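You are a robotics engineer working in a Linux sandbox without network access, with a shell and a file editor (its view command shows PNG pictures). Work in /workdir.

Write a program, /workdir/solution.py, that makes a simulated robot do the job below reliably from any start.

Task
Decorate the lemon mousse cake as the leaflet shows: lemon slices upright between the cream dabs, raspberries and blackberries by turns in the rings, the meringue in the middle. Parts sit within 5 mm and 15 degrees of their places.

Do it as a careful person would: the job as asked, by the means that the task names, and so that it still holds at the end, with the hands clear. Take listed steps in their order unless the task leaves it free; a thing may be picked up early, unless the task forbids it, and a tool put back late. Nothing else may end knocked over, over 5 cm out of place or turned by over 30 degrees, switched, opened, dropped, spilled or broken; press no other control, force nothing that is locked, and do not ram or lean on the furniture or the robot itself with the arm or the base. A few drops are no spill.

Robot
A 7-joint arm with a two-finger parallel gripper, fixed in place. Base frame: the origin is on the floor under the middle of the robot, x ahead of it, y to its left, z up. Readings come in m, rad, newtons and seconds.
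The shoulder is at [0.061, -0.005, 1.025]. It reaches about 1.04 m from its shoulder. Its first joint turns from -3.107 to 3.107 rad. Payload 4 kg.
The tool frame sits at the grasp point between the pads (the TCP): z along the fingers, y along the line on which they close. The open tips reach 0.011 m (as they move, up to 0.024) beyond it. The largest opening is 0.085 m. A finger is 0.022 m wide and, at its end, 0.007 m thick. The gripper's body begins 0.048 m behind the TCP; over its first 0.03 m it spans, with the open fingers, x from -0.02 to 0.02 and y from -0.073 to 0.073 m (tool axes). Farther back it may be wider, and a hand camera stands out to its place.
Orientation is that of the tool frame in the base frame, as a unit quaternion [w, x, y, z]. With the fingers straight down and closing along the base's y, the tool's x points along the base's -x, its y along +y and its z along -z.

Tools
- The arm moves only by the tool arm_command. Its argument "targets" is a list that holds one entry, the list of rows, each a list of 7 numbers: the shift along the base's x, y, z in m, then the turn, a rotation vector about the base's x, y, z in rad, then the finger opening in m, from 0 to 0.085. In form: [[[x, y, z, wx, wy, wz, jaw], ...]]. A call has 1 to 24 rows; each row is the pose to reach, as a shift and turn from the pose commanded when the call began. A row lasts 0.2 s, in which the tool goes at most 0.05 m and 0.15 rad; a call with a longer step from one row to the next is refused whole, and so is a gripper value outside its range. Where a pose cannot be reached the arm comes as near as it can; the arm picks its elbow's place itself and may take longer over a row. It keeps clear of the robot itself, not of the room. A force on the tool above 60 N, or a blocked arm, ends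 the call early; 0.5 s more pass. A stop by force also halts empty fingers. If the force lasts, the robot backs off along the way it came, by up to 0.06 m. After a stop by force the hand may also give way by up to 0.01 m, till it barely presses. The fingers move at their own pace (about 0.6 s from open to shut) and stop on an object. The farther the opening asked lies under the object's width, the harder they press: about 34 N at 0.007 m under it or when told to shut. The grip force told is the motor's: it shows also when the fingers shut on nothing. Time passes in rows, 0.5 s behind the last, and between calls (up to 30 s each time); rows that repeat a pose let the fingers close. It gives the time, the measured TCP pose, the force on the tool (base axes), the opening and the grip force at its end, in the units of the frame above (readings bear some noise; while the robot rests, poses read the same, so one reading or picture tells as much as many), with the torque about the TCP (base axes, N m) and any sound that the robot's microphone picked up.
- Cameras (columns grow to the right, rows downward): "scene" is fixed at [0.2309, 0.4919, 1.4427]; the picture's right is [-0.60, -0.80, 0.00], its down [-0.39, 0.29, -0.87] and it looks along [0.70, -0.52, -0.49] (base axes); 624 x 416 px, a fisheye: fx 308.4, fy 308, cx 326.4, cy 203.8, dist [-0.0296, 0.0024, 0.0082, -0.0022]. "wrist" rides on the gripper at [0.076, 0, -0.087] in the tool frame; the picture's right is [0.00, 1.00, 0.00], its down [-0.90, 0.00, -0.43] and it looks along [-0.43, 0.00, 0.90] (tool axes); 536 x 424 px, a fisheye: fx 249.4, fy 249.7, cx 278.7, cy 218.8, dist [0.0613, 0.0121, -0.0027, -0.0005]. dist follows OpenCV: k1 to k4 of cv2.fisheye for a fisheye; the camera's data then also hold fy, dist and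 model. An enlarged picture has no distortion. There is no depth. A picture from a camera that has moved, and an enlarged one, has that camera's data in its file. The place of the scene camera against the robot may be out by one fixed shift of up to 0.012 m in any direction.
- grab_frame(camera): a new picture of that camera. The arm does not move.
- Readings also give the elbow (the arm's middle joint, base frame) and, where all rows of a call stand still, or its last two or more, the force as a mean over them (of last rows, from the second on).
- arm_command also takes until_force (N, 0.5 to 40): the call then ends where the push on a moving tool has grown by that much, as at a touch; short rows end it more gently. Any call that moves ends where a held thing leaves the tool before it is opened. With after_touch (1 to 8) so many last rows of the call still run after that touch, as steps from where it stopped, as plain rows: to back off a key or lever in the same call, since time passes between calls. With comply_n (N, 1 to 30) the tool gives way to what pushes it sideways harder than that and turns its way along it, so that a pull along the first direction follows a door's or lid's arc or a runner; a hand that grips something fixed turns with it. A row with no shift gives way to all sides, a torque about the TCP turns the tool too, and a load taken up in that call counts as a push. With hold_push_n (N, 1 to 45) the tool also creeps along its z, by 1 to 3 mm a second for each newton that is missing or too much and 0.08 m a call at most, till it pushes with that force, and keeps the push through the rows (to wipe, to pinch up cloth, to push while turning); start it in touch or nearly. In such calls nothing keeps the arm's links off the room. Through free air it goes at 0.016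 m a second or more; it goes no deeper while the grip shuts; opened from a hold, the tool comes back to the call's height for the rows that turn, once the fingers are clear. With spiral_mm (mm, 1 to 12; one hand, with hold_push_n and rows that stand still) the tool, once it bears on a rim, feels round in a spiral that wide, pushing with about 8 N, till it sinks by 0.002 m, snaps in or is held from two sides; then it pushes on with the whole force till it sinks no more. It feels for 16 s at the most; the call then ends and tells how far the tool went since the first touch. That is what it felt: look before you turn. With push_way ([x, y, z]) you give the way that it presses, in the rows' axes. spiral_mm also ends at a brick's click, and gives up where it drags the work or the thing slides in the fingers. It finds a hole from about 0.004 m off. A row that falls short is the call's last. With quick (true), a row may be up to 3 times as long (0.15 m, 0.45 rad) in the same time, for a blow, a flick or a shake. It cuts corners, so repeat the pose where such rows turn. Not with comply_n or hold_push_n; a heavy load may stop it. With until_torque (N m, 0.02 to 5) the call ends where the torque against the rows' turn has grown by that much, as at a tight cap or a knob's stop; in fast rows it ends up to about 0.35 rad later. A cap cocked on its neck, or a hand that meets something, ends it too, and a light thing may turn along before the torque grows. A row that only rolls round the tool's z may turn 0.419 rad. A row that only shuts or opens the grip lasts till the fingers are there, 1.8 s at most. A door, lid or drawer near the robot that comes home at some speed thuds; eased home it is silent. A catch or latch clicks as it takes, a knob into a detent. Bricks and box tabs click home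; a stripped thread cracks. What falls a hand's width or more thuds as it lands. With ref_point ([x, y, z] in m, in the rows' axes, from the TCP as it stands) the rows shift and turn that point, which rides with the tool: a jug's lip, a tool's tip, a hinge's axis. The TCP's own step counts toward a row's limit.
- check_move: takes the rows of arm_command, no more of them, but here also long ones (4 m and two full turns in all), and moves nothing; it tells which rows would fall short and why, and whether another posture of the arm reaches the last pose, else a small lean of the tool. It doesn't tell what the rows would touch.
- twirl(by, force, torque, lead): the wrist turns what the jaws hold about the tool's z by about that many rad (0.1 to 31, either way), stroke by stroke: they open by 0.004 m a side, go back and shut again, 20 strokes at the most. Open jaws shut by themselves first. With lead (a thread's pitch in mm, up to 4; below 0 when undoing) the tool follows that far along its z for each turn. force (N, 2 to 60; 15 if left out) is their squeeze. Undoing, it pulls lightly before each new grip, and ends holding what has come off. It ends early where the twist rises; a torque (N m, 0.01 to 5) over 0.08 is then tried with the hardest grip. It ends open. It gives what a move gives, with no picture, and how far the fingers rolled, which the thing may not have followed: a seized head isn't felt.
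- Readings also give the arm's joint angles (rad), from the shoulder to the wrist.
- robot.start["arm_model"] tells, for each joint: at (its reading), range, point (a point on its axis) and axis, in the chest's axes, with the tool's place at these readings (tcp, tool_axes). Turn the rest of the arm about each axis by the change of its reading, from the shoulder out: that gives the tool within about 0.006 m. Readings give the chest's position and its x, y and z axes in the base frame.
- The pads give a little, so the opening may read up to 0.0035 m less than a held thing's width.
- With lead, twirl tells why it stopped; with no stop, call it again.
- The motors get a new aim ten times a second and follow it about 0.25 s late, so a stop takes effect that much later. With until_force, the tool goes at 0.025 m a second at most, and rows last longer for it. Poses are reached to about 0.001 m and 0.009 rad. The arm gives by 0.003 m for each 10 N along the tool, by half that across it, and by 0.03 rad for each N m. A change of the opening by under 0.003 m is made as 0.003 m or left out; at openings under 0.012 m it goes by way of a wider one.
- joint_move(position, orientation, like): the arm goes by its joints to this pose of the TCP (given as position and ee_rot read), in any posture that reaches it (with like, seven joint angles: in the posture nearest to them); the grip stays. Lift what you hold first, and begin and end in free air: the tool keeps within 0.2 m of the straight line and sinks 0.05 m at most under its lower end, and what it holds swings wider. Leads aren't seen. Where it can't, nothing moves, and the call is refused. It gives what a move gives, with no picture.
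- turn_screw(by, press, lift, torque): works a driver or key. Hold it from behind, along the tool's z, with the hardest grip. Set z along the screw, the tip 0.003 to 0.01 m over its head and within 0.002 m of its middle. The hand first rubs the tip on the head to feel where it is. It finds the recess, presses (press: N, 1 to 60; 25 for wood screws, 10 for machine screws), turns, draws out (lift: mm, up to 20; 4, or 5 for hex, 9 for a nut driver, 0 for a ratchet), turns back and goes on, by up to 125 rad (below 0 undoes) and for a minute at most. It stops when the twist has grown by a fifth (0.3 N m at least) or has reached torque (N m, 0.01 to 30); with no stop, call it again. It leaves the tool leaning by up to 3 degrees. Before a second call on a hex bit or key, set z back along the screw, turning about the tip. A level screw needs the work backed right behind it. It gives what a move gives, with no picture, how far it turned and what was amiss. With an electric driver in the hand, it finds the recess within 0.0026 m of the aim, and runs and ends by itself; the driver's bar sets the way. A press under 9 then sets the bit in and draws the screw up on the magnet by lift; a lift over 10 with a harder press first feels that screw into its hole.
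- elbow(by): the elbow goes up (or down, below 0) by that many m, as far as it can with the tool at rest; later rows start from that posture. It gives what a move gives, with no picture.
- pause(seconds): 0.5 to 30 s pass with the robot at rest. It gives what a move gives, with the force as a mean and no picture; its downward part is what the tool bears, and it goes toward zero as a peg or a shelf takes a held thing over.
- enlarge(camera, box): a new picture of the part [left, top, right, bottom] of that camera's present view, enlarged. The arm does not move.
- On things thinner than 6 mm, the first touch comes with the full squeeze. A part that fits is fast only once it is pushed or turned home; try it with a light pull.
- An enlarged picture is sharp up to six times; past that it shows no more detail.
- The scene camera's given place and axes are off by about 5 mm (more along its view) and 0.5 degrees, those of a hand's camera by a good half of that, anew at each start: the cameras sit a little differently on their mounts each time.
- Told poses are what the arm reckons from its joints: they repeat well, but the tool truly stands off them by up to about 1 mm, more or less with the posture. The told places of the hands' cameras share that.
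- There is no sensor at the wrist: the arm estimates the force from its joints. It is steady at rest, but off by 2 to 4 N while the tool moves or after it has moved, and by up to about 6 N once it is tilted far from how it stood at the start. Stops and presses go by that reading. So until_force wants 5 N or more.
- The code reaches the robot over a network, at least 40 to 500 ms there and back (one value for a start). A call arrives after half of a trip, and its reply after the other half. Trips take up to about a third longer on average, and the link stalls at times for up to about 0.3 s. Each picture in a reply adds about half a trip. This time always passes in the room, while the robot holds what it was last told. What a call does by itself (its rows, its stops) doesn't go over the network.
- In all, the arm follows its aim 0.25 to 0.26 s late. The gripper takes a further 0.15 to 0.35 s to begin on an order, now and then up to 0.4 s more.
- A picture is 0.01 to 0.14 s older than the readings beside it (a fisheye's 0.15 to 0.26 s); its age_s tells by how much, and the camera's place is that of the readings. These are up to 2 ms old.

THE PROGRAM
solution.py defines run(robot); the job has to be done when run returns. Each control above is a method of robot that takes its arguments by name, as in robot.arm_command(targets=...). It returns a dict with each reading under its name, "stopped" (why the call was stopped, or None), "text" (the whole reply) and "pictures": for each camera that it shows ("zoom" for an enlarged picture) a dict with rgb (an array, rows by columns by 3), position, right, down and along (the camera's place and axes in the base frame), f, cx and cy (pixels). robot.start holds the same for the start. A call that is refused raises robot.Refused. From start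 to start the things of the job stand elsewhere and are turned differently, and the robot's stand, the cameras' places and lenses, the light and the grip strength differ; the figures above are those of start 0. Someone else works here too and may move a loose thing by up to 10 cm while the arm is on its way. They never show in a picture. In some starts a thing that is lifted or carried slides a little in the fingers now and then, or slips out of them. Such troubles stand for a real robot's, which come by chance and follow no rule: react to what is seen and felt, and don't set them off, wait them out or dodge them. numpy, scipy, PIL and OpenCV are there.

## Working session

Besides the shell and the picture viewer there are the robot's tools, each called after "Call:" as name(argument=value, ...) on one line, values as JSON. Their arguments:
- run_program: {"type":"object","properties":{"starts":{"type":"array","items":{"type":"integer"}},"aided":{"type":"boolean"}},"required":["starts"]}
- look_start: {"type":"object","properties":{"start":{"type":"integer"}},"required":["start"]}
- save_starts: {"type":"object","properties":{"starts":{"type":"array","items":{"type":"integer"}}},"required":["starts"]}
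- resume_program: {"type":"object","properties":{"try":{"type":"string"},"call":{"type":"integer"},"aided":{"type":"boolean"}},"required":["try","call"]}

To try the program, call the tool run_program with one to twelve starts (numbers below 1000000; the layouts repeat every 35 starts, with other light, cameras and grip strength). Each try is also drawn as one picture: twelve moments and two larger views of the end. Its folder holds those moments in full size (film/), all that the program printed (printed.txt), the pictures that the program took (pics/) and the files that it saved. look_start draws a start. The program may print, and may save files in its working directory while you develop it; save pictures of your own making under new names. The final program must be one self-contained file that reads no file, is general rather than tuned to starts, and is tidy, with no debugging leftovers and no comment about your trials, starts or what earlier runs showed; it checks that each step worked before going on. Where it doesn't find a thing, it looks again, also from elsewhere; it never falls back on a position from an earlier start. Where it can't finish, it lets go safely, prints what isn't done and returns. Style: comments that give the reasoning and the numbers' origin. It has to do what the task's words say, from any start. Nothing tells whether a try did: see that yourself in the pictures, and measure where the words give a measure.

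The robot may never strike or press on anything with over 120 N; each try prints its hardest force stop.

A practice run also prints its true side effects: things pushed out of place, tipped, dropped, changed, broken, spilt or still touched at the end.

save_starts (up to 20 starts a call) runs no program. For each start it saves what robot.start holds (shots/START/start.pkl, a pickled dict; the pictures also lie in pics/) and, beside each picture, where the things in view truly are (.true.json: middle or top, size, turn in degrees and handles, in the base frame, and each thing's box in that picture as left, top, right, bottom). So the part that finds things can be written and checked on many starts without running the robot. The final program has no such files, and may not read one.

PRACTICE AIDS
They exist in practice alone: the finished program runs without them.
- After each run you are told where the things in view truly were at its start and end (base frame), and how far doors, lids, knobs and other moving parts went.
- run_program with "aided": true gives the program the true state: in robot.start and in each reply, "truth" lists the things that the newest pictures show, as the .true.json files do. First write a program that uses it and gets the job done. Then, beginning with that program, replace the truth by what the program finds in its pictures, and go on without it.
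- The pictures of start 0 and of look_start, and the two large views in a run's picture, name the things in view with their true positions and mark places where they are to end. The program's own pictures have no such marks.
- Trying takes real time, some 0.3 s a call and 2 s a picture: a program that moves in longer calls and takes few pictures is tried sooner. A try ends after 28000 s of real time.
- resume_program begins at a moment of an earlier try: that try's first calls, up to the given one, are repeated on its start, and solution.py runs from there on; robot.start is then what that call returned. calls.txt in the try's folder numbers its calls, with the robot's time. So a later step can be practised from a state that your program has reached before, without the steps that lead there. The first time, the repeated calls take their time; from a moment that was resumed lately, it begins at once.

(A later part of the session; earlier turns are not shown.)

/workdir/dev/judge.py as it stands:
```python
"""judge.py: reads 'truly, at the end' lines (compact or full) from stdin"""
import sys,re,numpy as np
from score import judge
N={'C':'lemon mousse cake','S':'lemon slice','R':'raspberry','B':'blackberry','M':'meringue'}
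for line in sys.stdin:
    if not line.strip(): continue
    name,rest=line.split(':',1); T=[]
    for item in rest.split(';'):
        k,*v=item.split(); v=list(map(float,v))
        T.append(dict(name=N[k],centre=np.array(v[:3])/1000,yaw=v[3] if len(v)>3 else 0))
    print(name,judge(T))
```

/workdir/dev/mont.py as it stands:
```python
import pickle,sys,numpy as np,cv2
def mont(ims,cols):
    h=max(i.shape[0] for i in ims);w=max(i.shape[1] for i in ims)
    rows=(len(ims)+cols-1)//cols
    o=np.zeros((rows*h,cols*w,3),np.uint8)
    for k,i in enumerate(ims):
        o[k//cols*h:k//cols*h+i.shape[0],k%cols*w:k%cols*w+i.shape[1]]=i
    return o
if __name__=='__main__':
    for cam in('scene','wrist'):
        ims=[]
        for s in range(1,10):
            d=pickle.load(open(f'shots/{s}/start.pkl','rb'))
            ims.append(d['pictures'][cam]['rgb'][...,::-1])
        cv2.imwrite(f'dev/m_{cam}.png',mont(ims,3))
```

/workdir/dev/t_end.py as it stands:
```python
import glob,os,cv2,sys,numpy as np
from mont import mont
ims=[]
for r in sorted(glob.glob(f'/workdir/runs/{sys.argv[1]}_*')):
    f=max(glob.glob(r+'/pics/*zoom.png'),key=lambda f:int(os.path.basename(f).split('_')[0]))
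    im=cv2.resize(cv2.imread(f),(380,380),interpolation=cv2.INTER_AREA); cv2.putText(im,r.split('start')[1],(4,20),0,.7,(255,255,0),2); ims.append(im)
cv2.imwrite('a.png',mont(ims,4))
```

View /workdir/runs/042_start70028/film.png

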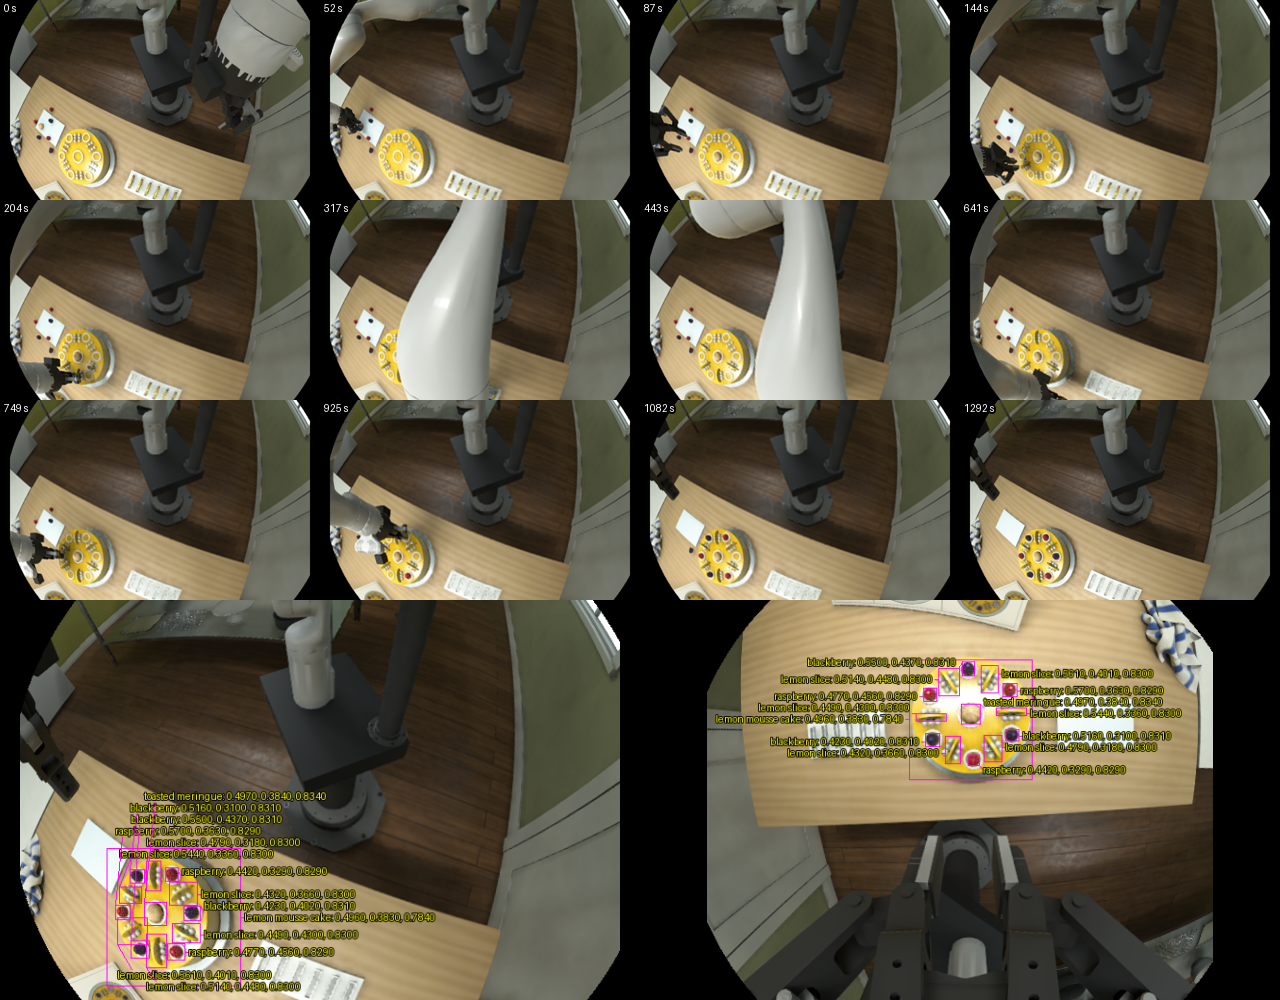

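Call:
run_program(starts=[105000,105003,105006,105009,105011,105015,105017,105018,105019,105022,105023,105028])

```text
start 105000: the program ran to its end; ended at 906 s after 600 calls; force stops 0; side effects: none; picture: runs/043_start105000/film.png
truly, at the start (base frame, m): lemon mousse cake middle [0.505, 0.387, 0.784], turned -46.0 degrees; lemon slice middle [0.375, 0.536, 0.76], turned -154.0 degrees; lemon slice middle [0.361, 0.564, 0.76], turned -154.0 degrees; lemon slice middle [0.347, 0.592, 0.76], turned -154.0 degrees; lemon slice middle [0.333, 0.62, 0.76], turned -154.0 degrees; lemon slice middle [0.32, 0.648, 0.76], turned -154.0 degrees; lemon slice middle [0.306, 0.675, 0.76], turned -154.0 degrees; raspberry middle [0.59, 0.274, 0.749], turned -100.0 degrees; blackberry middle [0.763, 0.095, 0.75], turned -134.0 degrees; raspberry middle [0.684, 0.079, 0.751], turned -63.0 degrees; blackberry middle [0.521, 0.175, 0.753], turned -17.0 degrees; raspberry middle [0.816, 0.168, 0.751], turned 141.0 degrees; blackberry middle [0.661, 0.223, 0.761], turned 16.0 degrees; toasted meringue middle [0.733, 0.175, 0.764], turned 135.0 degrees
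truly, at the end (base frame, m): lemon mousse cake middle [0.505, 0.387, 0.784], turned -46.0 degrees; lemon slice middle [0.57, 0.403, 0.83], turned -166.0 degrees; lemon slice middle [0.523, 0.451, 0.83], turned -106.0 degrees; lemon slice middle [0.551, 0.339, 0.83], turned 134.0 degrees; lemon slice middle [0.459, 0.435, 0.83], turned -46.0 degrees; lemon slice middle [0.486, 0.322, 0.83], turned -106.0 degrees; lemon slice middle [0.44, 0.37, 0.83], turned -165.0 degrees; raspberry middle [0.578, 0.366, 0.829], turned 46.0 degrees; blackberry middle [0.559, 0.44, 0.831], turned 35.0 degrees; raspberry middle [0.485, 0.46, 0.829], turned -79.0 degrees; blackberry middle [0.431, 0.407, 0.831], turned 41.0 degrees; raspberry middle [0.45, 0.334, 0.829], turned 65.0 degrees; blackberry middle [0.524, 0.313, 0.831], turned 16.0 degrees; toasted meringue middle [0.506, 0.386, 0.834], turned 165.0 degrees

start 105003: the program ran to its end; ended at 1138 s after 600 calls; force stops 0; side effects: none; picture: runs/043_start105003/film.png
truly, at the start (base frame, m): lemon mousse cake middle [0.591, 0.334, 0.784], turned -47.0 degrees; lemon slice middle [0.4, 0.426, 0.76], turned -162.0 degrees; lemon slice middle [0.39, 0.456, 0.76], turned -162.0 degrees; lemon slice middle [0.38, 0.485, 0.76], turned -162.0 degrees; lemon slice middle [0.37, 0.515, 0.76], turned -162.0 degrees; lemon slice middle [0.36, 0.544, 0.76], turned -162.0 degrees; lemon slice middle [0.351, 0.573, 0.76], turned -162.0 degrees; raspberry middle [0.713, 0.122, 0.759], turned 39.0 degrees; blackberry middle [0.802, 0.205, 0.75], turned 139.0 degrees; raspberry middle [0.879, 0.095, 0.759], turned -25.0 degrees; blackberry middle [0.709, 0.226, 0.753], turned -156.0 degrees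; raspberry middle [0.626, 0.139, 0.751], turned -109.0 degrees; blackberry middle [0.771, 0.0, 0.753], turned -108.0 degrees; toasted meringue middle [0.843, 0.11, 0.764], turned -35.0 degrees; china berry board middle [0.781, 0.121, 0.744], turned -41.0 degrees
truly, at the end (base frame, m): lemon mousse cake middle [0.591, 0.334, 0.784], turned -47.0 degrees; lemon slice middle [0.656, 0.35, 0.83], turned -167.0 degrees; lemon slice middle [0.527, 0.319, 0.83], turned -167.0 degrees; lemon slice middle [0.61, 0.398, 0.83], turned -107.0 degrees; lemon slice middle [0.637, 0.285, 0.83], turned 133.0 degrees; lemon slice middle [0.545, 0.383, 0.83], turned 133.0 degrees; lemon slice middle [0.572, 0.271, 0.83], turned -107.0 degrees; raspberry middle [0.573, 0.408, 0.829], turned 37.0 degrees; blackberry middle [0.647, 0.386, 0.831], turned 85.0 degrees; raspberry middle [0.536, 0.283, 0.829], turned -73.0 degrees; blackberry middle [0.607, 0.26, 0.831], turned -143.0 degrees; raspberry middle [0.664, 0.312, 0.829], turned -51.0 degrees; blackberry middle [0.518, 0.356, 0.831], turned -34.0 degrees; toasted meringue middle [0.591, 0.335, 0.834], turned -54.0 degrees
Looking again: a move ended early: stopped in row 5: the held thing left the tool; the commanded pose is now the measured one

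start 105006: the program ran to its end; ended at 969 s after 573 calls; force stops 0; side effects: none; picture: runs/043_start105006/film.png
truly, at the start (base frame, m): lemon mousse cake middle [0.474, 0.367, 0.784], turned 155.0 degrees; lemon slice middle [0.311, 0.465, 0.76], turned -134.0 degrees; lemon slice middle [0.289, 0.486, 0.76], turned -134.0 degrees; lemon slice middle [0.267, 0.508, 0.76], turned -134.0 degrees; lemon slice middle [0.245, 0.53, 0.76], turned -134.0 degrees; lemon slice middle [0.223, 0.551, 0.76], turned -134.0 degrees; lemon slice middle [0.2, 0.573, 0.76], turned -134.0 degrees; raspberry middle [0.605, 0.197, 0.759], turned 14.0 degrees; blackberry middle [0.654, 0.187, 0.761], turned 175.0 degrees; raspberry middle [0.733, 0.174, 0.751], turned 157.0 degrees; blackberry middle [0.67, 0.067, 0.761], turned -27.0 degrees; raspberry middle [0.594, 0.098, 0.751], turned -91.0 degrees; blackberry middle [0.651, 0.261, 0.75], turned -32.0 degrees; toasted meringue middle [0.686, 0.144, 0.764], turned 125.0 degrees; china berry board middle [0.649, 0.154, 0.744], turned -45.0 degrees
truly, at the end (base frame, m): lemon mousse cake middle [0.474, 0.367, 0.784], turned 155.0 degrees; lemon slice middle [0.529, 0.406, 0.83], turned -146.0 degrees; lemon slice middle [0.469, 0.434, 0.83], turned -86.0 degrees; lemon slice middle [0.535, 0.338, 0.83], turned 155.0 degrees; lemon slice middle [0.413, 0.396, 0.83], turned 155.0 degrees; lemon slice middle [0.479, 0.301, 0.83], turned -85.0 degrees; lemon slice middle [0.419, 0.329, 0.83], turned -145.0 degrees; raspberry middle [0.55, 0.373, 0.829], turned 34.0 degrees; blackberry middle [0.517, 0.304, 0.831], turned -165.0 degrees; raspberry middle [0.441, 0.298, 0.829], turned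 100.0 degrees; blackberry middle [0.507, 0.436, 0.831], turned 7.0 degrees; raspberry middle [0.431, 0.431, 0.829], turned -87.0 degrees; blackberry middle [0.398, 0.36, 0.831], turned -53.0 degrees; toasted meringue middle [0.475, 0.367, 0.834], turned 159.0 degrees
Looking again: a move ended early: stopped in row 3: the held thing left the tool; the commanded pose is now the measured one
Looking again: the raspberry is not where it was

start 105009: the program ran to its end; ended at 914 s after 563 calls; force stops 0; side effects: none; picture: runs/043_start105009/film.png
truly, at the start (base frame, m): lemon mousse cake middle [0.513, 0.43, 0.784], turned -143.0 degrees; lemon slice middle [0.357, 0.517, 0.76], turned -135.0 degrees; lemon slice middle [0.336, 0.538, 0.76], turned -135.0 degrees; lemon slice middle [0.314, 0.56, 0.76], turned -135.0 degrees; lemon slice middle [0.292, 0.582, 0.76], turned -135.0 degrees; lemon slice middle [0.27, 0.604, 0.76], turned -135.0 degrees; lemon slice middle [0.248, 0.626, 0.76], turned -135.0 degrees; raspberry middle [0.6, 0.234, 0.759], turned -113.0 degrees; blackberry middle [0.679, 0.307, 0.753], turned 146.0 degrees; raspberry middle [0.681, 0.156, 0.759], turned -20.0 degrees; blackberry middle [0.643, 0.119, 0.753], turned 2.0 degrees; raspberry middle [0.638, 0.215, 0.759], turned -73.0 degrees; blackberry middle [0.68, 0.076, 0.75], turned 132.0 degrees; toasted meringue middle [0.733, 0.175, 0.764], turned 135.0 degrees; china berry board middle [0.684, 0.189, 0.744], turned -45.0 degrees
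truly, at the end (base frame, m): lemon mousse cake middle [0.513, 0.43, 0.784], turned -143.0 degrees; lemon slice middle [0.567, 0.47, 0.83], turned -143.0 degrees; lemon slice middle [0.504, 0.496, 0.83], turned -83.0 degrees; lemon slice middle [0.575, 0.404, 0.83], turned 157.0 degrees; lemon slice middle [0.451, 0.456, 0.83], turned 157.0 degrees; lemon slice middle [0.522, 0.364, 0.83], turned -82.0 degrees; lemon slice middle [0.46, 0.389, 0.83], turned -143.0 degrees; raspberry middle [0.589, 0.439, 0.829], turned -90.0 degrees; blackberry middle [0.438, 0.419, 0.831], turned -146.0 degrees; raspberry middle [0.483, 0.359, 0.829], turned 3.0 degrees; blackberry middle [0.542, 0.501, 0.831], turned 26.0 degrees; raspberry middle [0.467, 0.49, 0.829], turned -50.0 degrees; blackberry middle [0.56, 0.369, 0.831], turned 169.0 degrees; toasted meringue middle [0.513, 0.43, 0.834], turned 158.0 degrees

start 105011: the program ran to its end; ended at 796 s after 542 calls; force stops 0; side effects: none; picture: runs/043_start105011/film.png
truly, at the start (base frame, m): lemon mousse cake middle [0.536, 0.303, 0.784], turned -61.0 degrees; lemon slice middle [0.393, 0.41, 0.76], turned -135.0 degrees; lemon slice middle [0.371, 0.432, 0.76], turned -135.0 degrees; lemon slice middle [0.349, 0.454, 0.76], turned -135.0 degrees; lemon slice middle [0.327, 0.476, 0.76], turned -135.0 degrees; lemon slice middle [0.305, 0.498, 0.76], turned -135.0 degrees; lemon slice middle [0.283, 0.52, 0.76], turned -135.0 degrees; raspberry middle [0.689, 0.144, 0.759], turned -17.0 degrees; blackberry middle [0.735, -0.043, 0.75], turned 136.0 degrees; raspberry middle [0.626, 0.144, 0.751], turned -151.0 degrees; blackberry middle [0.75, 0.025, 0.761], turned 16.0 degrees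; raspberry middle [0.687, 0.204, 0.751], turned -44.0 degrees; blackberry middle [0.673, 0.07, 0.761], turned 58.0 degrees; toasted meringue middle [0.773, 0.075, 0.764], turned -11.0 degrees; china berry board middle [0.723, 0.078, 0.744], turned -45.0 degrees
truly, at the end (base frame, m): lemon mousse cake middle [0.536, 0.303, 0.784], turned -61.0 degrees; lemon slice middle [0.571, 0.36, 0.83], turned -121.0 degrees; lemon slice middle [0.603, 0.302, 0.83], turned 179.0 degrees; lemon slice middle [0.504, 0.362, 0.83], turned -61.0 degrees; lemon slice middle [0.569, 0.245, 0.83], turned 119.0 degrees; lemon slice middle [0.469, 0.305, 0.83], turned 179.0 degrees; lemon slice middle [0.502, 0.246, 0.83], turned -121.0 degrees; raspberry middle [0.601, 0.264, 0.829], turned 26.0 degrees; blackberry middle [0.534, 0.228, 0.831], turned -80.0 degrees; raspberry middle [0.538, 0.379, 0.829], turned -105.0 degrees; blackberry middle [0.472, 0.343, 0.831], turned 73.0 degrees; raspberry middle [0.47, 0.267, 0.829], turned -1.0 degrees; blackberry middle [0.603, 0.341, 0.831], turned 115.0 degrees; toasted meringue middle [0.537, 0.304, 0.834], turned 17.0 degrees; fruit slice rack middle [0.338, 0.465, 0.748], turned -45.0 degrees
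Looking again: the blackberry is not where it was

start 105015: the program ran to its end; ended at 834 s after 504 calls; force stops 0; side effects: none; picture: runs/043_start105015/film.png
truly, at the start (base frame, m): lemon mousse cake middle [0.572, 0.296, 0.784], turned -55.0 degrees; lemon slice middle [0.428, 0.446, 0.76], turned -135.0 degrees; lemon slice middle [0.406, 0.468, 0.76], turned -135.0 degrees; lemon slice middle [0.384, 0.49, 0.76], turned -135.0 degrees; lemon slice middle [0.362, 0.512, 0.76], turned -135.0 degrees; lemon slice middle [0.34, 0.534, 0.76], turned -135.0 degrees; lemon slice middle [0.319, 0.555, 0.76], turned -135.0 degrees; raspberry middle [0.751, 0.19, 0.758], turned 124.0 degrees; blackberry middle [0.725, 0.04, 0.753], turned -126.0 degrees; raspberry middle [0.655, 0.114, 0.751], turned -45.0 degrees; blackberry middle [0.755, 0.01, 0.753], turned 98.0 degrees; raspberry middle [0.788, 0.18, 0.758], turned 150.0 degrees; blackberry middle [0.794, 0.126, 0.76], turned 174.0 degrees; toasted meringue middle [0.827, 0.096, 0.764], turned 131.0 degrees; fruit slice rack middle [0.373, 0.501, 0.748], turned -45.0 degrees
truly, at the end (base frame, m): lemon mousse cake middle [0.572, 0.296, 0.784], turned -55.0 degrees; lemon slice middle [0.639, 0.302, 0.83], turned -175.0 degrees; lemon slice middle [0.6, 0.357, 0.83], turned -115.0 degrees; lemon slice middle [0.61, 0.241, 0.83], turned 125.0 degrees; lemon slice middle [0.534, 0.351, 0.83], turned -55.0 degrees; lemon slice middle [0.544, 0.234, 0.83], turned -115.0 degrees; lemon slice middle [0.506, 0.291, 0.83], turned -176.0 degrees; raspberry middle [0.566, 0.372, 0.829], turned 128.0 degrees; blackberry middle [0.579, 0.22, 0.831], turned -120.0 degrees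; raspberry middle [0.641, 0.264, 0.829], turned 7.0 degrees; blackberry middle [0.503, 0.328, 0.831], turned 165.0 degrees; raspberry middle [0.51, 0.253, 0.829], turned 65.0 degrees; blackberry middle [0.635, 0.34, 0.831], turned 149.0 degrees; toasted meringue middle [0.573, 0.297, 0.834], turned 166.0 degrees
Looking again: a move ended early: stopped in row 1: the held thing left the tool; the commanded pose is now the measured one

start 105017: the program ran to its end; ended at 1051 s after 683 calls; force stops 0; side effects: none; picture: runs/043_start105017/film.png
truly, at the start (base frame, m): lemon mousse cake middle [0.476, 0.443, 0.784], turned 148.0 degrees; lemon slice middle [0.334, 0.558, 0.76], turned -142.0 degrees; lemon slice middle [0.315, 0.582, 0.76], turned -142.0 degrees; lemon slice middle [0.296, 0.607, 0.76], turned -142.0 degrees; lemon slice middle [0.277, 0.631, 0.76], turned -142.0 degrees; lemon slice middle [0.258, 0.655, 0.76], turned -142.0 degrees; lemon slice middle [0.239, 0.68, 0.76], turned -142.0 degrees; raspberry middle [0.697, 0.353, 0.75], turned 134.0 degrees; blackberry middle [0.576, 0.313, 0.75], turned -135.0 degrees; raspberry middle [0.793, 0.199, 0.75], turned 44.0 degrees; blackberry middle [0.677, 0.154, 0.753], turned 126.0 degrees; raspberry middle [0.799, 0.258, 0.751], turned -49.0 degrees; blackberry middle [0.663, 0.246, 0.761], turned 124.0 degrees; toasted meringue middle [0.733, 0.245, 0.764], turned 135.0 degrees; fruit slice rack middle [0.286, 0.619, 0.748], turned -52.0 degrees
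truly, at the end (base frame, m): lemon mousse cake middle [0.476, 0.443, 0.784], turned 148.0 degrees; lemon slice middle [0.536, 0.474, 0.83], turned -152.0 degrees; lemon slice middle [0.479, 0.51, 0.83], turned -92.0 degrees; lemon slice middle [0.533, 0.407, 0.83], turned 148.0 degrees; lemon slice middle [0.42, 0.478, 0.83], turned 148.0 degrees; lemon slice middle [0.474, 0.376, 0.83], turned -92.0 degrees; lemon slice middle [0.417, 0.412, 0.83], turned -152.0 degrees; raspberry middle [0.552, 0.439, 0.829], turned 129.0 degrees; blackberry middle [0.4, 0.445, 0.831], turned 167.0 degrees; raspberry middle [0.442, 0.511, 0.829], turned -103.0 degrees; blackberry middle [0.513, 0.376, 0.831], turned 138.0 degrees; raspberry middle [0.436, 0.379, 0.829], turned -126.0 degrees; blackberry middle [0.517, 0.507, 0.831], turned 121.0 degrees; toasted meringue middle [0.477, 0.443, 0.834], turned 163.0 degrees
truly, parts that move: cream bakery box right side turns from 90 (shut) to 0 (open) degrees: 0 at the start, 0 to 0 on the way, 0 at the end

start 105018: the program ran to its end; ended at 792 s after 492 calls; force stops 0; side effects: none; picture: runs/043_start105018/film.png
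truly, at the start (base frame, m): lemon mousse cake middle [0.427, 0.413, 0.784], turned -43.0 degrees; lemon slice middle [0.36, 0.587, 0.76], turned -145.0 degrees; lemon slice middle [0.342, 0.612, 0.76], turned -145.0 degrees; lemon slice middle [0.325, 0.638, 0.76], turned -145.0 degrees; lemon slice middle [0.307, 0.663, 0.76], turned -145.0 degrees; lemon slice middle [0.29, 0.689, 0.76], turned -145.0 degrees; lemon slice middle [0.272, 0.715, 0.76], turned -145.0 degrees; raspberry middle [0.591, 0.252, 0.758], turned 139.0 degrees; blackberry middle [0.561, 0.201, 0.753], turned 145.0 degrees; raspberry middle [0.66, 0.108, 0.751], turned -145.0 degrees; blackberry middle [0.632, 0.284, 0.76], turned 34.0 degrees; raspberry middle [0.691, 0.271, 0.758], turned 53.0 degrees; blackberry middle [0.556, 0.286, 0.753], turned 61.0 degrees; toasted meringue middle [0.711, 0.218, 0.764], turned 139.0 degrees; china berry board middle [0.661, 0.23, 0.744], turned -41.0 degrees
truly, at the end (base frame, m): lemon mousse cake middle [0.427, 0.413, 0.784], turned -43.0 degrees; lemon slice middle [0.443, 0.478, 0.83], turned -103.0 degrees; lemon slice middle [0.491, 0.433, 0.83], turned -163.0 degrees; lemon slice middle [0.377, 0.459, 0.83], turned -43.0 degrees; lemon slice middle [0.477, 0.368, 0.83], turned 137.0 degrees; lemon slice middle [0.362, 0.393, 0.83], turned -163.0 degrees; lemon slice middle [0.412, 0.348, 0.83], turned -103.0 degrees; raspberry middle [0.405, 0.486, 0.829], turned 126.0 degrees; blackberry middle [0.353, 0.43, 0.831], turned -154.0 degrees; raspberry middle [0.376, 0.358, 0.829], turned -83.0 degrees; blackberry middle [0.479, 0.469, 0.831], turned 35.0 degrees; raspberry middle [0.502, 0.396, 0.829], turned 99.0 degrees; blackberry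 middle [0.45, 0.34, 0.831], turned 108.0 degrees; toasted meringue middle [0.427, 0.413, 0.834], turned 172.0 degrees

start 105019: the program ran to its end; ended at 1365 s after 937 calls; force stops 0; side effects: none; picture: runs/043_start105019/film.png
truly, at the start (base frame, m): lemon mousse cake middle [0.521, 0.465, 0.784], turned -47.0 degrees; lemon slice middle [0.36, 0.588, 0.76], turned -130.0 degrees; lemon slice middle [0.336, 0.608, 0.76], turned -130.0 degrees; lemon slice middle [0.312, 0.628, 0.76], turned -130.0 degrees; lemon slice middle [0.288, 0.648, 0.76], turned -130.0 degrees; lemon slice middle [0.265, 0.668, 0.76], turned -130.0 degrees; lemon slice middle [0.241, 0.688, 0.76], turned -130.0 degrees; raspberry middle [0.614, 0.245, 0.75], turned 146.0 degrees; blackberry middle [0.631, 0.207, 0.753], turned -87.0 degrees; raspberry middle [0.634, 0.306, 0.759], turned -50.0 degrees; blackberry middle [0.815, 0.221, 0.75], turned 59.0 degrees; raspberry middle [0.686, 0.147, 0.751], turned 55.0 degrees; blackberry middle [0.703, 0.303, 0.761], turned -16.0 degrees; toasted meringue middle [0.772, 0.281, 0.764], turned 154.0 degrees
truly, at the end (base frame, m): lemon mousse cake middle [0.579, 0.488, 0.784], turned -47.0 degrees; lemon slice middle [0.599, 0.552, 0.83], turned -107.0 degrees; lemon slice middle [0.644, 0.503, 0.83], turned -167.0 degrees; lemon slice middle [0.533, 0.538, 0.83], turned 132.0 degrees; lemon slice middle [0.624, 0.44, 0.83], turned -48.0 degrees; lemon slice middle [0.514, 0.474, 0.83], turned -167.0 degrees; lemon slice middle [0.558, 0.424, 0.83], turned -108.0 degrees; raspberry middle [0.651, 0.466, 0.829], turned -177.0 degrees; blackberry middle [0.634, 0.54, 0.831], turned -121.0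 degrees; raspberry middle [0.562, 0.563, 0.829], turned -36.0 degrees; blackberry middle [0.595, 0.414, 0.831], turned -137.0 degrees; raspberry middle [0.522, 0.437, 0.829], turned 52.0 degrees; blackberry middle [0.506, 0.511, 0.831], turned 25.0 degrees; toasted meringue middle [0.579, 0.489, 0.834], turned -178.0 degrees
Looking again: the cake has been moved
Looking again: the lemon slice is no longer in the fingers
Looking again: the lemon slice is no longer in the fingers

start 105022: the program ran to its end; ended at 840 s after 565 calls; force stops 0; side effects: none; picture: runs/043_start105022/film.png
truly, at the start (base frame, m): lemon mousse cake middle [0.494, 0.339, 0.784], turned -34.0 degrees; lemon slice middle [0.341, 0.426, 0.76], turned -135.0 degrees; lemon slice middle [0.319, 0.448, 0.76], turned -135.0 degrees; lemon slice middle [0.298, 0.47, 0.76], turned -135.0 degrees; lemon slice middle [0.276, 0.492, 0.76], turned -135.0 degrees; lemon slice middle [0.254, 0.514, 0.76], turned -135.0 degrees; lemon slice middle [0.232, 0.536, 0.76], turned -135.0 degrees; raspberry middle [0.594, 0.157, 0.759], turned 54.0 degrees; blackberry middle [0.684, 0.232, 0.753], turned 63.0 degrees; raspberry middle [0.808, 0.062, 0.749], turned -92.0 degrees; blackberry middle [0.753, 0.152, 0.753], turned 135.0 degrees; raspberry middle [0.694, 0.001, 0.751], turned 20.0 degrees; blackberry middle [0.641, 0.209, 0.761], turned 38.0 degrees; toasted meringue middle [0.733, 0.104, 0.764], turned 135.0 degrees; china berry board middle [0.684, 0.119, 0.744], turned -45.0 degrees; fruit slice rack middle [0.287, 0.481, 0.748], turned -45.0 degrees
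truly, at the end (base frame, m): lemon mousse cake middle [0.494, 0.339, 0.784], turned -34.0 degrees; lemon slice middle [0.555, 0.368, 0.83], turned -154.0 degrees; lemon slice middle [0.499, 0.405, 0.83], turned -94.0 degrees; lemon slice middle [0.55, 0.301, 0.83], turned 146.0 degrees; lemon slice middle [0.439, 0.376, 0.83], turned 146.0 degrees; lemon slice middle [0.49, 0.272, 0.83], turned -94.0 degrees; lemon slice middle [0.434, 0.31, 0.83], turned -155.0 degrees; raspberry middle [0.57, 0.333, 0.829], turned 124.0 degrees; blackberry middle [0.527, 0.271, 0.831], turned 74.0 degrees; raspberry middle [0.452, 0.275, 0.829], turned 95.0 degrees; blackberry middle [0.538, 0.402, 0.831], turned 115.0 degrees; raspberry middle [0.461, 0.407, 0.829], turned 0.0 degrees; blackberry middle [0.419, 0.344, 0.831], turned 109.0 degrees; toasted meringue middle [0.494, 0.339, 0.834], turned 161.0 degrees

start 105023: the program ran to its end; ended at 803 s after 540 calls; force stops 0; side effects: none; picture: runs/043_start105023/film.png
truly, at the start (base frame, m): lemon mousse cake middle [0.476, 0.414, 0.784], turned -36.0 degrees; lemon slice middle [0.335, 0.565, 0.76], turned -125.0 degrees; lemon slice middle [0.31, 0.583, 0.76], turned -125.0 degrees; lemon slice middle [0.284, 0.6, 0.76], turned -125.0 degrees; lemon slice middle [0.259, 0.618, 0.76], turned -125.0 degrees; lemon slice middle [0.233, 0.636, 0.76], turned -125.0 degrees; lemon slice middle [0.208, 0.653, 0.76], turned -125.0 degrees; raspberry middle [0.724, 0.173, 0.758], turned -142.0 degrees; blackberry middle [0.54, 0.239, 0.754], turned -101.0 degrees; raspberry middle [0.585, 0.182, 0.751], turned 16.0 degrees; blackberry middle [0.66, 0.142, 0.761], turned -17.0 degrees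; raspberry middle [0.695, 0.119, 0.751], turned 34.0 degrees; blackberry middle [0.655, 0.19, 0.761], turned 45.0 degrees; toasted meringue middle [0.691, 0.23, 0.764], turned 43.0 degrees; china berry board middle [0.649, 0.225, 0.744], turned -45.0 degrees
truly, at the end (base frame, m): lemon mousse cake middle [0.476, 0.414, 0.784], turned -36.0 degrees; lemon slice middle [0.537, 0.441, 0.83], turned -157.0 degrees; lemon slice middle [0.483, 0.481, 0.83], turned -97.0 degrees; lemon slice middle [0.529, 0.374, 0.83], turned 143.0 degrees; lemon slice middle [0.422, 0.454, 0.83], turned 143.0 degrees; lemon slice middle [0.468, 0.348, 0.83], turned -97.0 degrees; lemon slice middle [0.414, 0.388, 0.83], turned -156.0 degrees; raspberry middle [0.431, 0.353, 0.829], turned -133.0 degrees; blackberry middle [0.401, 0.423, 0.831], turned -124.0 degrees; raspberry middle [0.551, 0.406, 0.829], turned 52.0 degrees; blackberry middle [0.505, 0.344, 0.831], turned -10.0 degrees; raspberry middle [0.445, 0.484, 0.829], turned 87.0 degrees; blackberry middle [0.521, 0.476, 0.831], turned 54.0 degrees; toasted meringue middle [0.476, 0.414, 0.834], turned 67.0 degrees

start 105028: the program ran to its end; ended at 898 s after 633 calls; force stops 0; side effects: none; picture: runs/043_start105028/film.png
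truly, at the start (base frame, m): lemon mousse cake middle [0.496, 0.383, 0.784], turned -105.0 degrees; lemon slice middle [0.357, 0.517, 0.76], turned -135.0 degrees; lemon slice middle [0.336, 0.538, 0.76], turned -135.0 degrees; lemon slice middle [0.314, 0.56, 0.76], turned -135.0 degrees; lemon slice middle [0.292, 0.582, 0.76], turned -135.0 degrees; lemon slice middle [0.27, 0.604, 0.76], turned -135.0 degrees; lemon slice middle [0.248, 0.626, 0.76], turned -135.0 degrees; raspberry middle [0.687, 0.247, 0.759], turned 50.0 degrees; blackberry middle [0.689, 0.305, 0.75], turned 137.0 degrees; raspberry middle [0.787, 0.13, 0.75], turned 50.0 degrees; blackberry middle [0.657, 0.172, 0.761], turned 142.0 degrees; raspberry middle [0.656, 0.108, 0.751], turned -168.0 degrees; blackberry middle [0.765, 0.221, 0.753], turned 91.0 degrees; toasted meringue middle [0.733, 0.175, 0.764], turned 135.0 degrees; fruit slice rack middle [0.303, 0.571, 0.748], turned -45.0 degrees
truly, at the end (base frame, m): lemon mousse cake middle [0.496, 0.383, 0.784], turned -105.0 degrees; lemon slice middle [0.561, 0.401, 0.83], turned -165.0 degrees; lemon slice middle [0.513, 0.447, 0.83], turned -105.0 degrees; lemon slice middle [0.431, 0.366, 0.83], turned -165.0 degrees; lemon slice middle [0.544, 0.336, 0.83], turned 135.0 degrees; lemon slice middle [0.479, 0.319, 0.83], turned -105.0 degrees; lemon slice middle [0.45, 0.43, 0.83], turned -45.0 degrees; raspberry middle [0.57, 0.364, 0.829], turned 108.0 degrees; blackberry middle [0.423, 0.403, 0.831], turned 147.0 degrees; raspberry middle [0.443, 0.329, 0.829], turned 11.0 degrees; blackberry middle [0.55, 0.438, 0.831], turned 140.0 degrees; raspberry middle [0.477, 0.456, 0.829], turned 178.0 degrees; blackberry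 middle [0.516, 0.31, 0.831], turned 74.0 degrees; toasted meringue middle [0.497, 0.383, 0.834], turned 166.0 degrees
Looking again: a move ended early: stopped in row 5: the held thing left the tool; the commanded pose is now the measured one
Looking again: a move ended early: out of reach
Looking again: a move ended early: stopped in row 4: the held thing left the tool; the commanded pose is now the measured one
```

```bash
cd /workdir/dev; ./py judge.py <<'E'
105000: C 505 387 784 -46; S 570 403 830 -166; S 523 451 830 -106; S 551 339 830 134; S 459 435 830 -46; S 486 322 830 -106; S 440 370 830 -165; R 578 366 829; B 559 440 831; R 485 460 829; B 431 407 831; R 450 334 829; B 524 313 831; M 506 386 834
105003: C 591 334 784 -47; S 656 350 830 -167; S 527 319 830 -167; S 610 398 830 -107; S 637 285 830 133; S 545 383 830 133; S 572 271 830 -107; R 573 408 829; B 647 386 831; R 536 283 829; B 607 260 831; R 664 312 829; B 518 356 831; M 591 335 834
105006: C 474 367 784 155; S 529 406 830 -146; S 469 434 830 -86; S 535 338 830 155; S 413 396 830 155; S 479 301 830 -85; S 419 329 830 -145; R 550 373 829; B 517 304 831; R 441 298 829; B 507 436 831; R 431 431 829; B 398 360 831; M 475 367 834
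105009: C 513 430 784 -143; S 567 470 830 -143; S 504 496 830 -83; S 575 404 830 157; S 451 456 830 157; S 522 364 830 -82; S 460 389 830 -143; R 589 439 829; B 438 419 831; R 483 359 829; B 542 501 831; R 467 490 829; B 560 369 831; M 513 430 834
105011: C 536 303 784 -61; S 571 360 830 -121; S 603 302 830 179; S 504 362 830 -61; S 569 245 830 119; S 469 305 830 179; S 502 246 830 -121; R 601 264 829; B 534 228 831; R 538 379 829; B 472 343 831; R 470 267 829; B 603 341 831; M 537 304 834
105015: C 572 296 784 -55; S 639 302 830 -175; S 600 357 830 -115; S 610 241 830 125; S 534 351 830 -55; S 544 234 830 -115; S 506 291 830 -176; R 566 372 829; B 579 220 831; R 641 264 829; B 503 328 831; R 510 253 829; B 635 340 831; M 573 297 834
105017: C 476 443 784 148; S 536 474 830 -152; S 479 510 830 -92; S 533 407 830 148; S 420 478 830 148; S 474 376 830 -92; S 417 412 830 -152; R 552 439 829; B 400 445 831; R 442 511 829; B 513 376 831; R 436 379 829; B 517 507 831; M 477 443 834
105018: C 427 413 784 -43; S 443 478 830 -103; S 491 433 830 -163; S 377 459 830 -43; S 477 368 830 137; S 362 393 830 -163; S 412 348 830 -103; R 405 486 829; B 353 430 831; R 376 358 829; B 479 469 831; R 502 396 829; B 450 340 831; M 427 413 834
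105019: C 579 488 784 -47; S 599 552 830 -107; S 644 503 830 -167; S 533 538 830 132; S 624 440 830 -48; S 514 474 830 -167; S 558 424 830 -108; R 651 466 829; B 634 540 831; R 562 563 829; B 595 414 831; R 522 437 829; B 506 511 831; M 579 489 834
105022: C 494 339 784 -34; S 555 368 830 -154; S 499 405 830 -94; S 550 301 830 146; S 439 376 830 146; S 490 272 830 -94; S 434 310 830 -155; R 570 333 829; B 527 271 831; R 452 275 829; B 538 402 831; R 461 407 829; B 419 344 831; M 494 339 834
105023: C 476 414 784 -36; S 537 441 830 -157; S 483 481 830 -97; S 529 374 830 143; S 422 454 830 143; S 468 348 830 -97; S 414 388 830 -156; R 431 353 829; B 401 423 831; R 551 406 829; B 505 344 831; R 445 484 829; B 521 476 831; M 476 414 834
105028: C 496 383 784 -105; S 561 401 830 -165; S 513 447 830 -105; S 431 366 830 -165; S 544 336 830 135; S 479 319 830 -105; S 450 430 830 -45; R 570 364 829; B 423 403 831; R 443 329 829; B 550 438 831; R 477 456 829; B 516 310 831; M 497 383 834
E
./py t_end.py 043; grep -n "not where it was" ../solution.py; cmp ../solution.py ../runs/043_start105028/solution.py && echo same; for r in ../runs/043*; do echo -n "${r##*start}:$(grep -c joint_move $r/calls.txt) "; done
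```

```text
105000 OK   m 1.4 | l 0.5 0.8 0.8 0.8 0.9 0.9 | r 0.5 1.8 0.6 | b 0.9 1.4 0.8
105003 OK   m 1.0 | l 1.1 1.4 0.8 0.6 0.6 1.3 | r 1.0 1.1 0.6 | b 0.7 1.2 0.6
105006 OK   m 1.0 | l 0.8 1.0 0.9 0.9 1.2 0.7 | r 0.9 1.0 1.9 | b 1.1 1.0 0.7
105009 OK   m 0.0 | l 0.8 1.1 0.6 0.6 1.1 1.0 | r 0.8 1.2 0.9 | b 1.9 1.3 1.4
105011 OK   m 1.4 | l 0.8 0.5 0.8 0.9 1.0 0.8 | r 0.5 0.8 1.1 | b 1.3 1.5 1.4
105015 OK   m 1.4 | l 0.6 0.7 0.7 0.7 1.4 1.2 | r 0.9 0.5 0.8 | b 0.7 0.5 1.0
105017 OK   m 1.0 | l 1.1 0.8 0.7 1.1 0.6 0.7 | r 1.4 2.0 0.7 | b 0.8 1.4 1.0
105018 OK   m 0.0 | l 1.1 0.7 1.2 1.3 1.1 0.6 | r 0.6 1.1 1.1 | b 0.5 0.7 1.0
105019 OK   m 1.0 | l 0.7 0.6 1.2 1.3 1.2 1.5 | r 0.9 1.1 1.7 | b 0.8 1.2 1.0
105022 OK   m 0.0 | l 1.0 1.0 0.9 0.9 0.9 0.7 | r 0.9 1.2 0.7 | b 0.7 1.6 1.0
105023 OK   m 0.0 | l 0.6 0.6 1.4 0.8 1.3 1.6 | r 0.8 0.8 0.8 | b 1.3 2.1 0.8
105028 OK   m 1.0 | l 0.9 0.9 0.7 0.9 0.9 1.5 | r 1.0 0.9 0.9 | b 0.7 1.4 0.7
639:        raise Trouble("the cake is not where it was")
862:        raise Trouble(f"the {part.kind.name} is not where it was")
same
105000:1 105003:0 105006:0 105009:0 105011:1 105015:0 105017:0 105018:1 105019:0 105022:0 105023:1 105028:1 
```

View /workdir/dev/a.png

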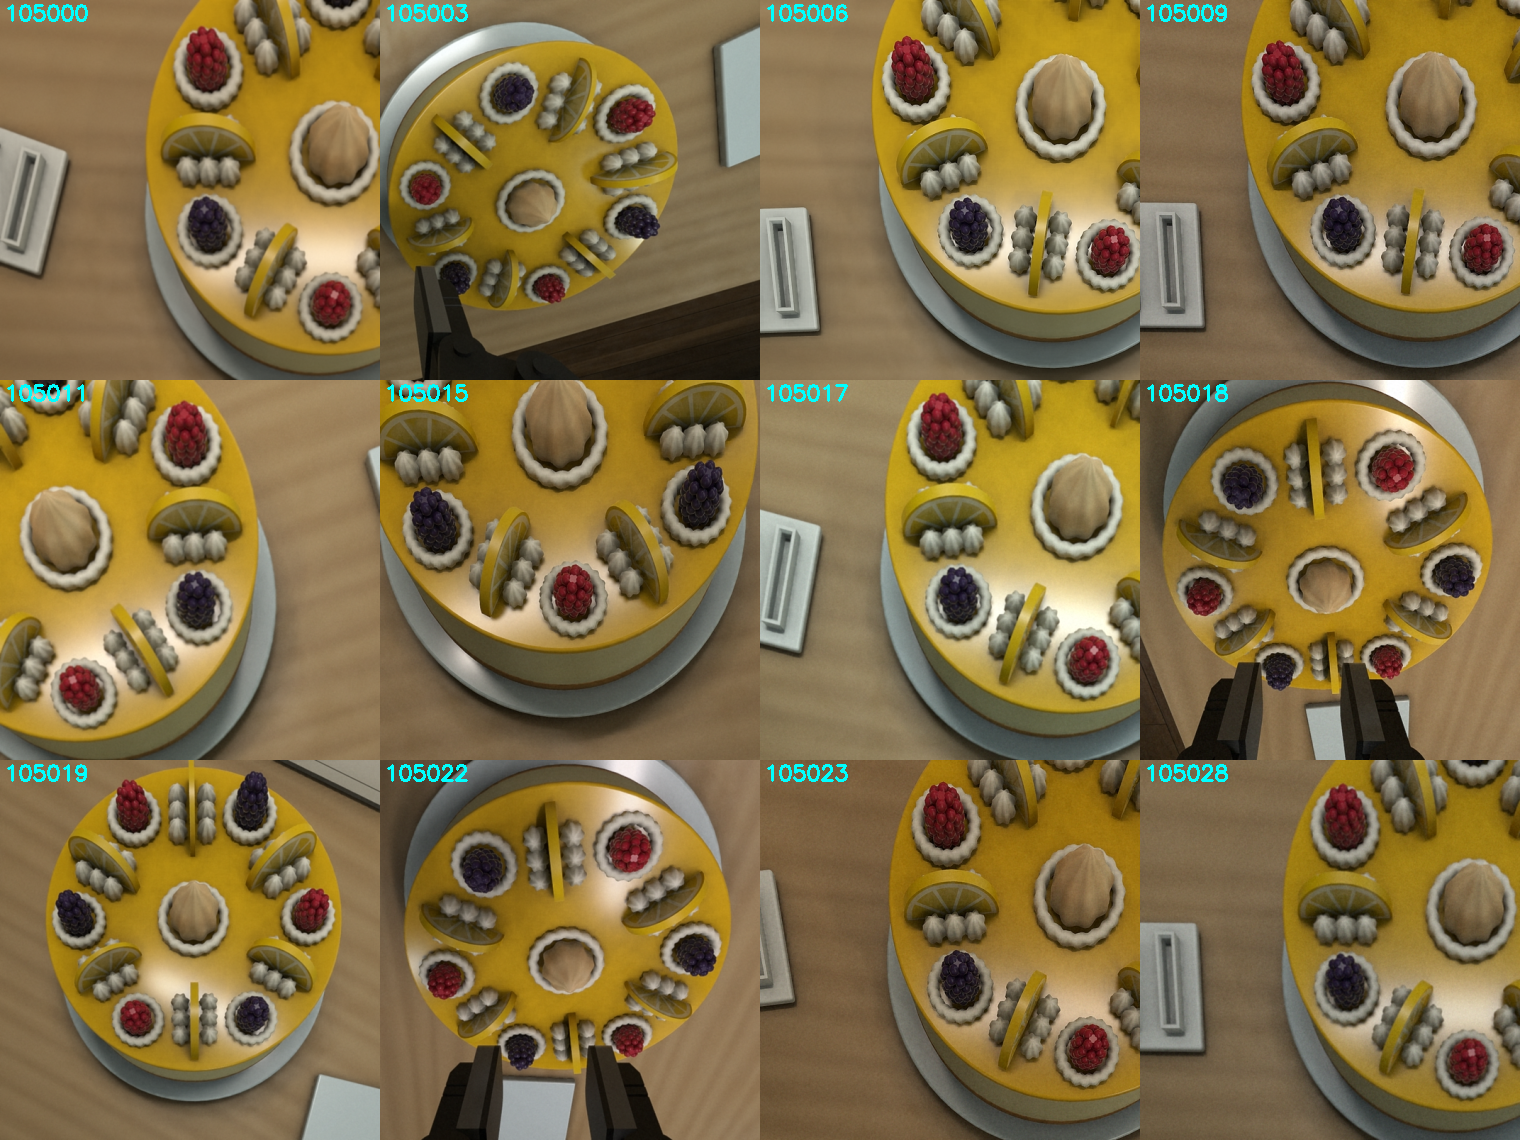

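```bash
cd /workdir; head -16 solution.py; grep -n -i -E "DBG|say\(|_Rec|truth|open\(|pickle|trial|earlier|start [0-9]|layout|debug|TODO|imwrite|sleep" solution.py; grep -n "print(" solution.py
```

```text
"""Decorates the lemon mousse cake as its leaflet shows.

The leaflet's steps, in their order: the meringue in the middle ring, six lemon slices upright
between the cream dabs, three raspberries in every other ring, three blackberries in the rest.

All is measured with the hand camera, whose mount is first calibrated on the cake and the
fingertips. For each part the robot maps the table, measures the part in two close views, chooses
a grip that is clear of things both where the part lies and where it is to go, sets it down by
touch and looks whether it sits right. A part that lies on its side is first stood up on the table.
Whatever goes wrong, such as a slip or a thing that has been moved, leads to a fresh look.

Lengths are in m and angles in rad, in the base frame unless another is named.
"""

from contextlib import suppress
from dataclasses import dataclass
2137:                print(f"Looking again: {mishap}")
2154:            return print("Not done: the cake was not found, and nothing has been touched.")
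2162:                print(f"Not done: a {place.kind.name} is missing from its place.")
```

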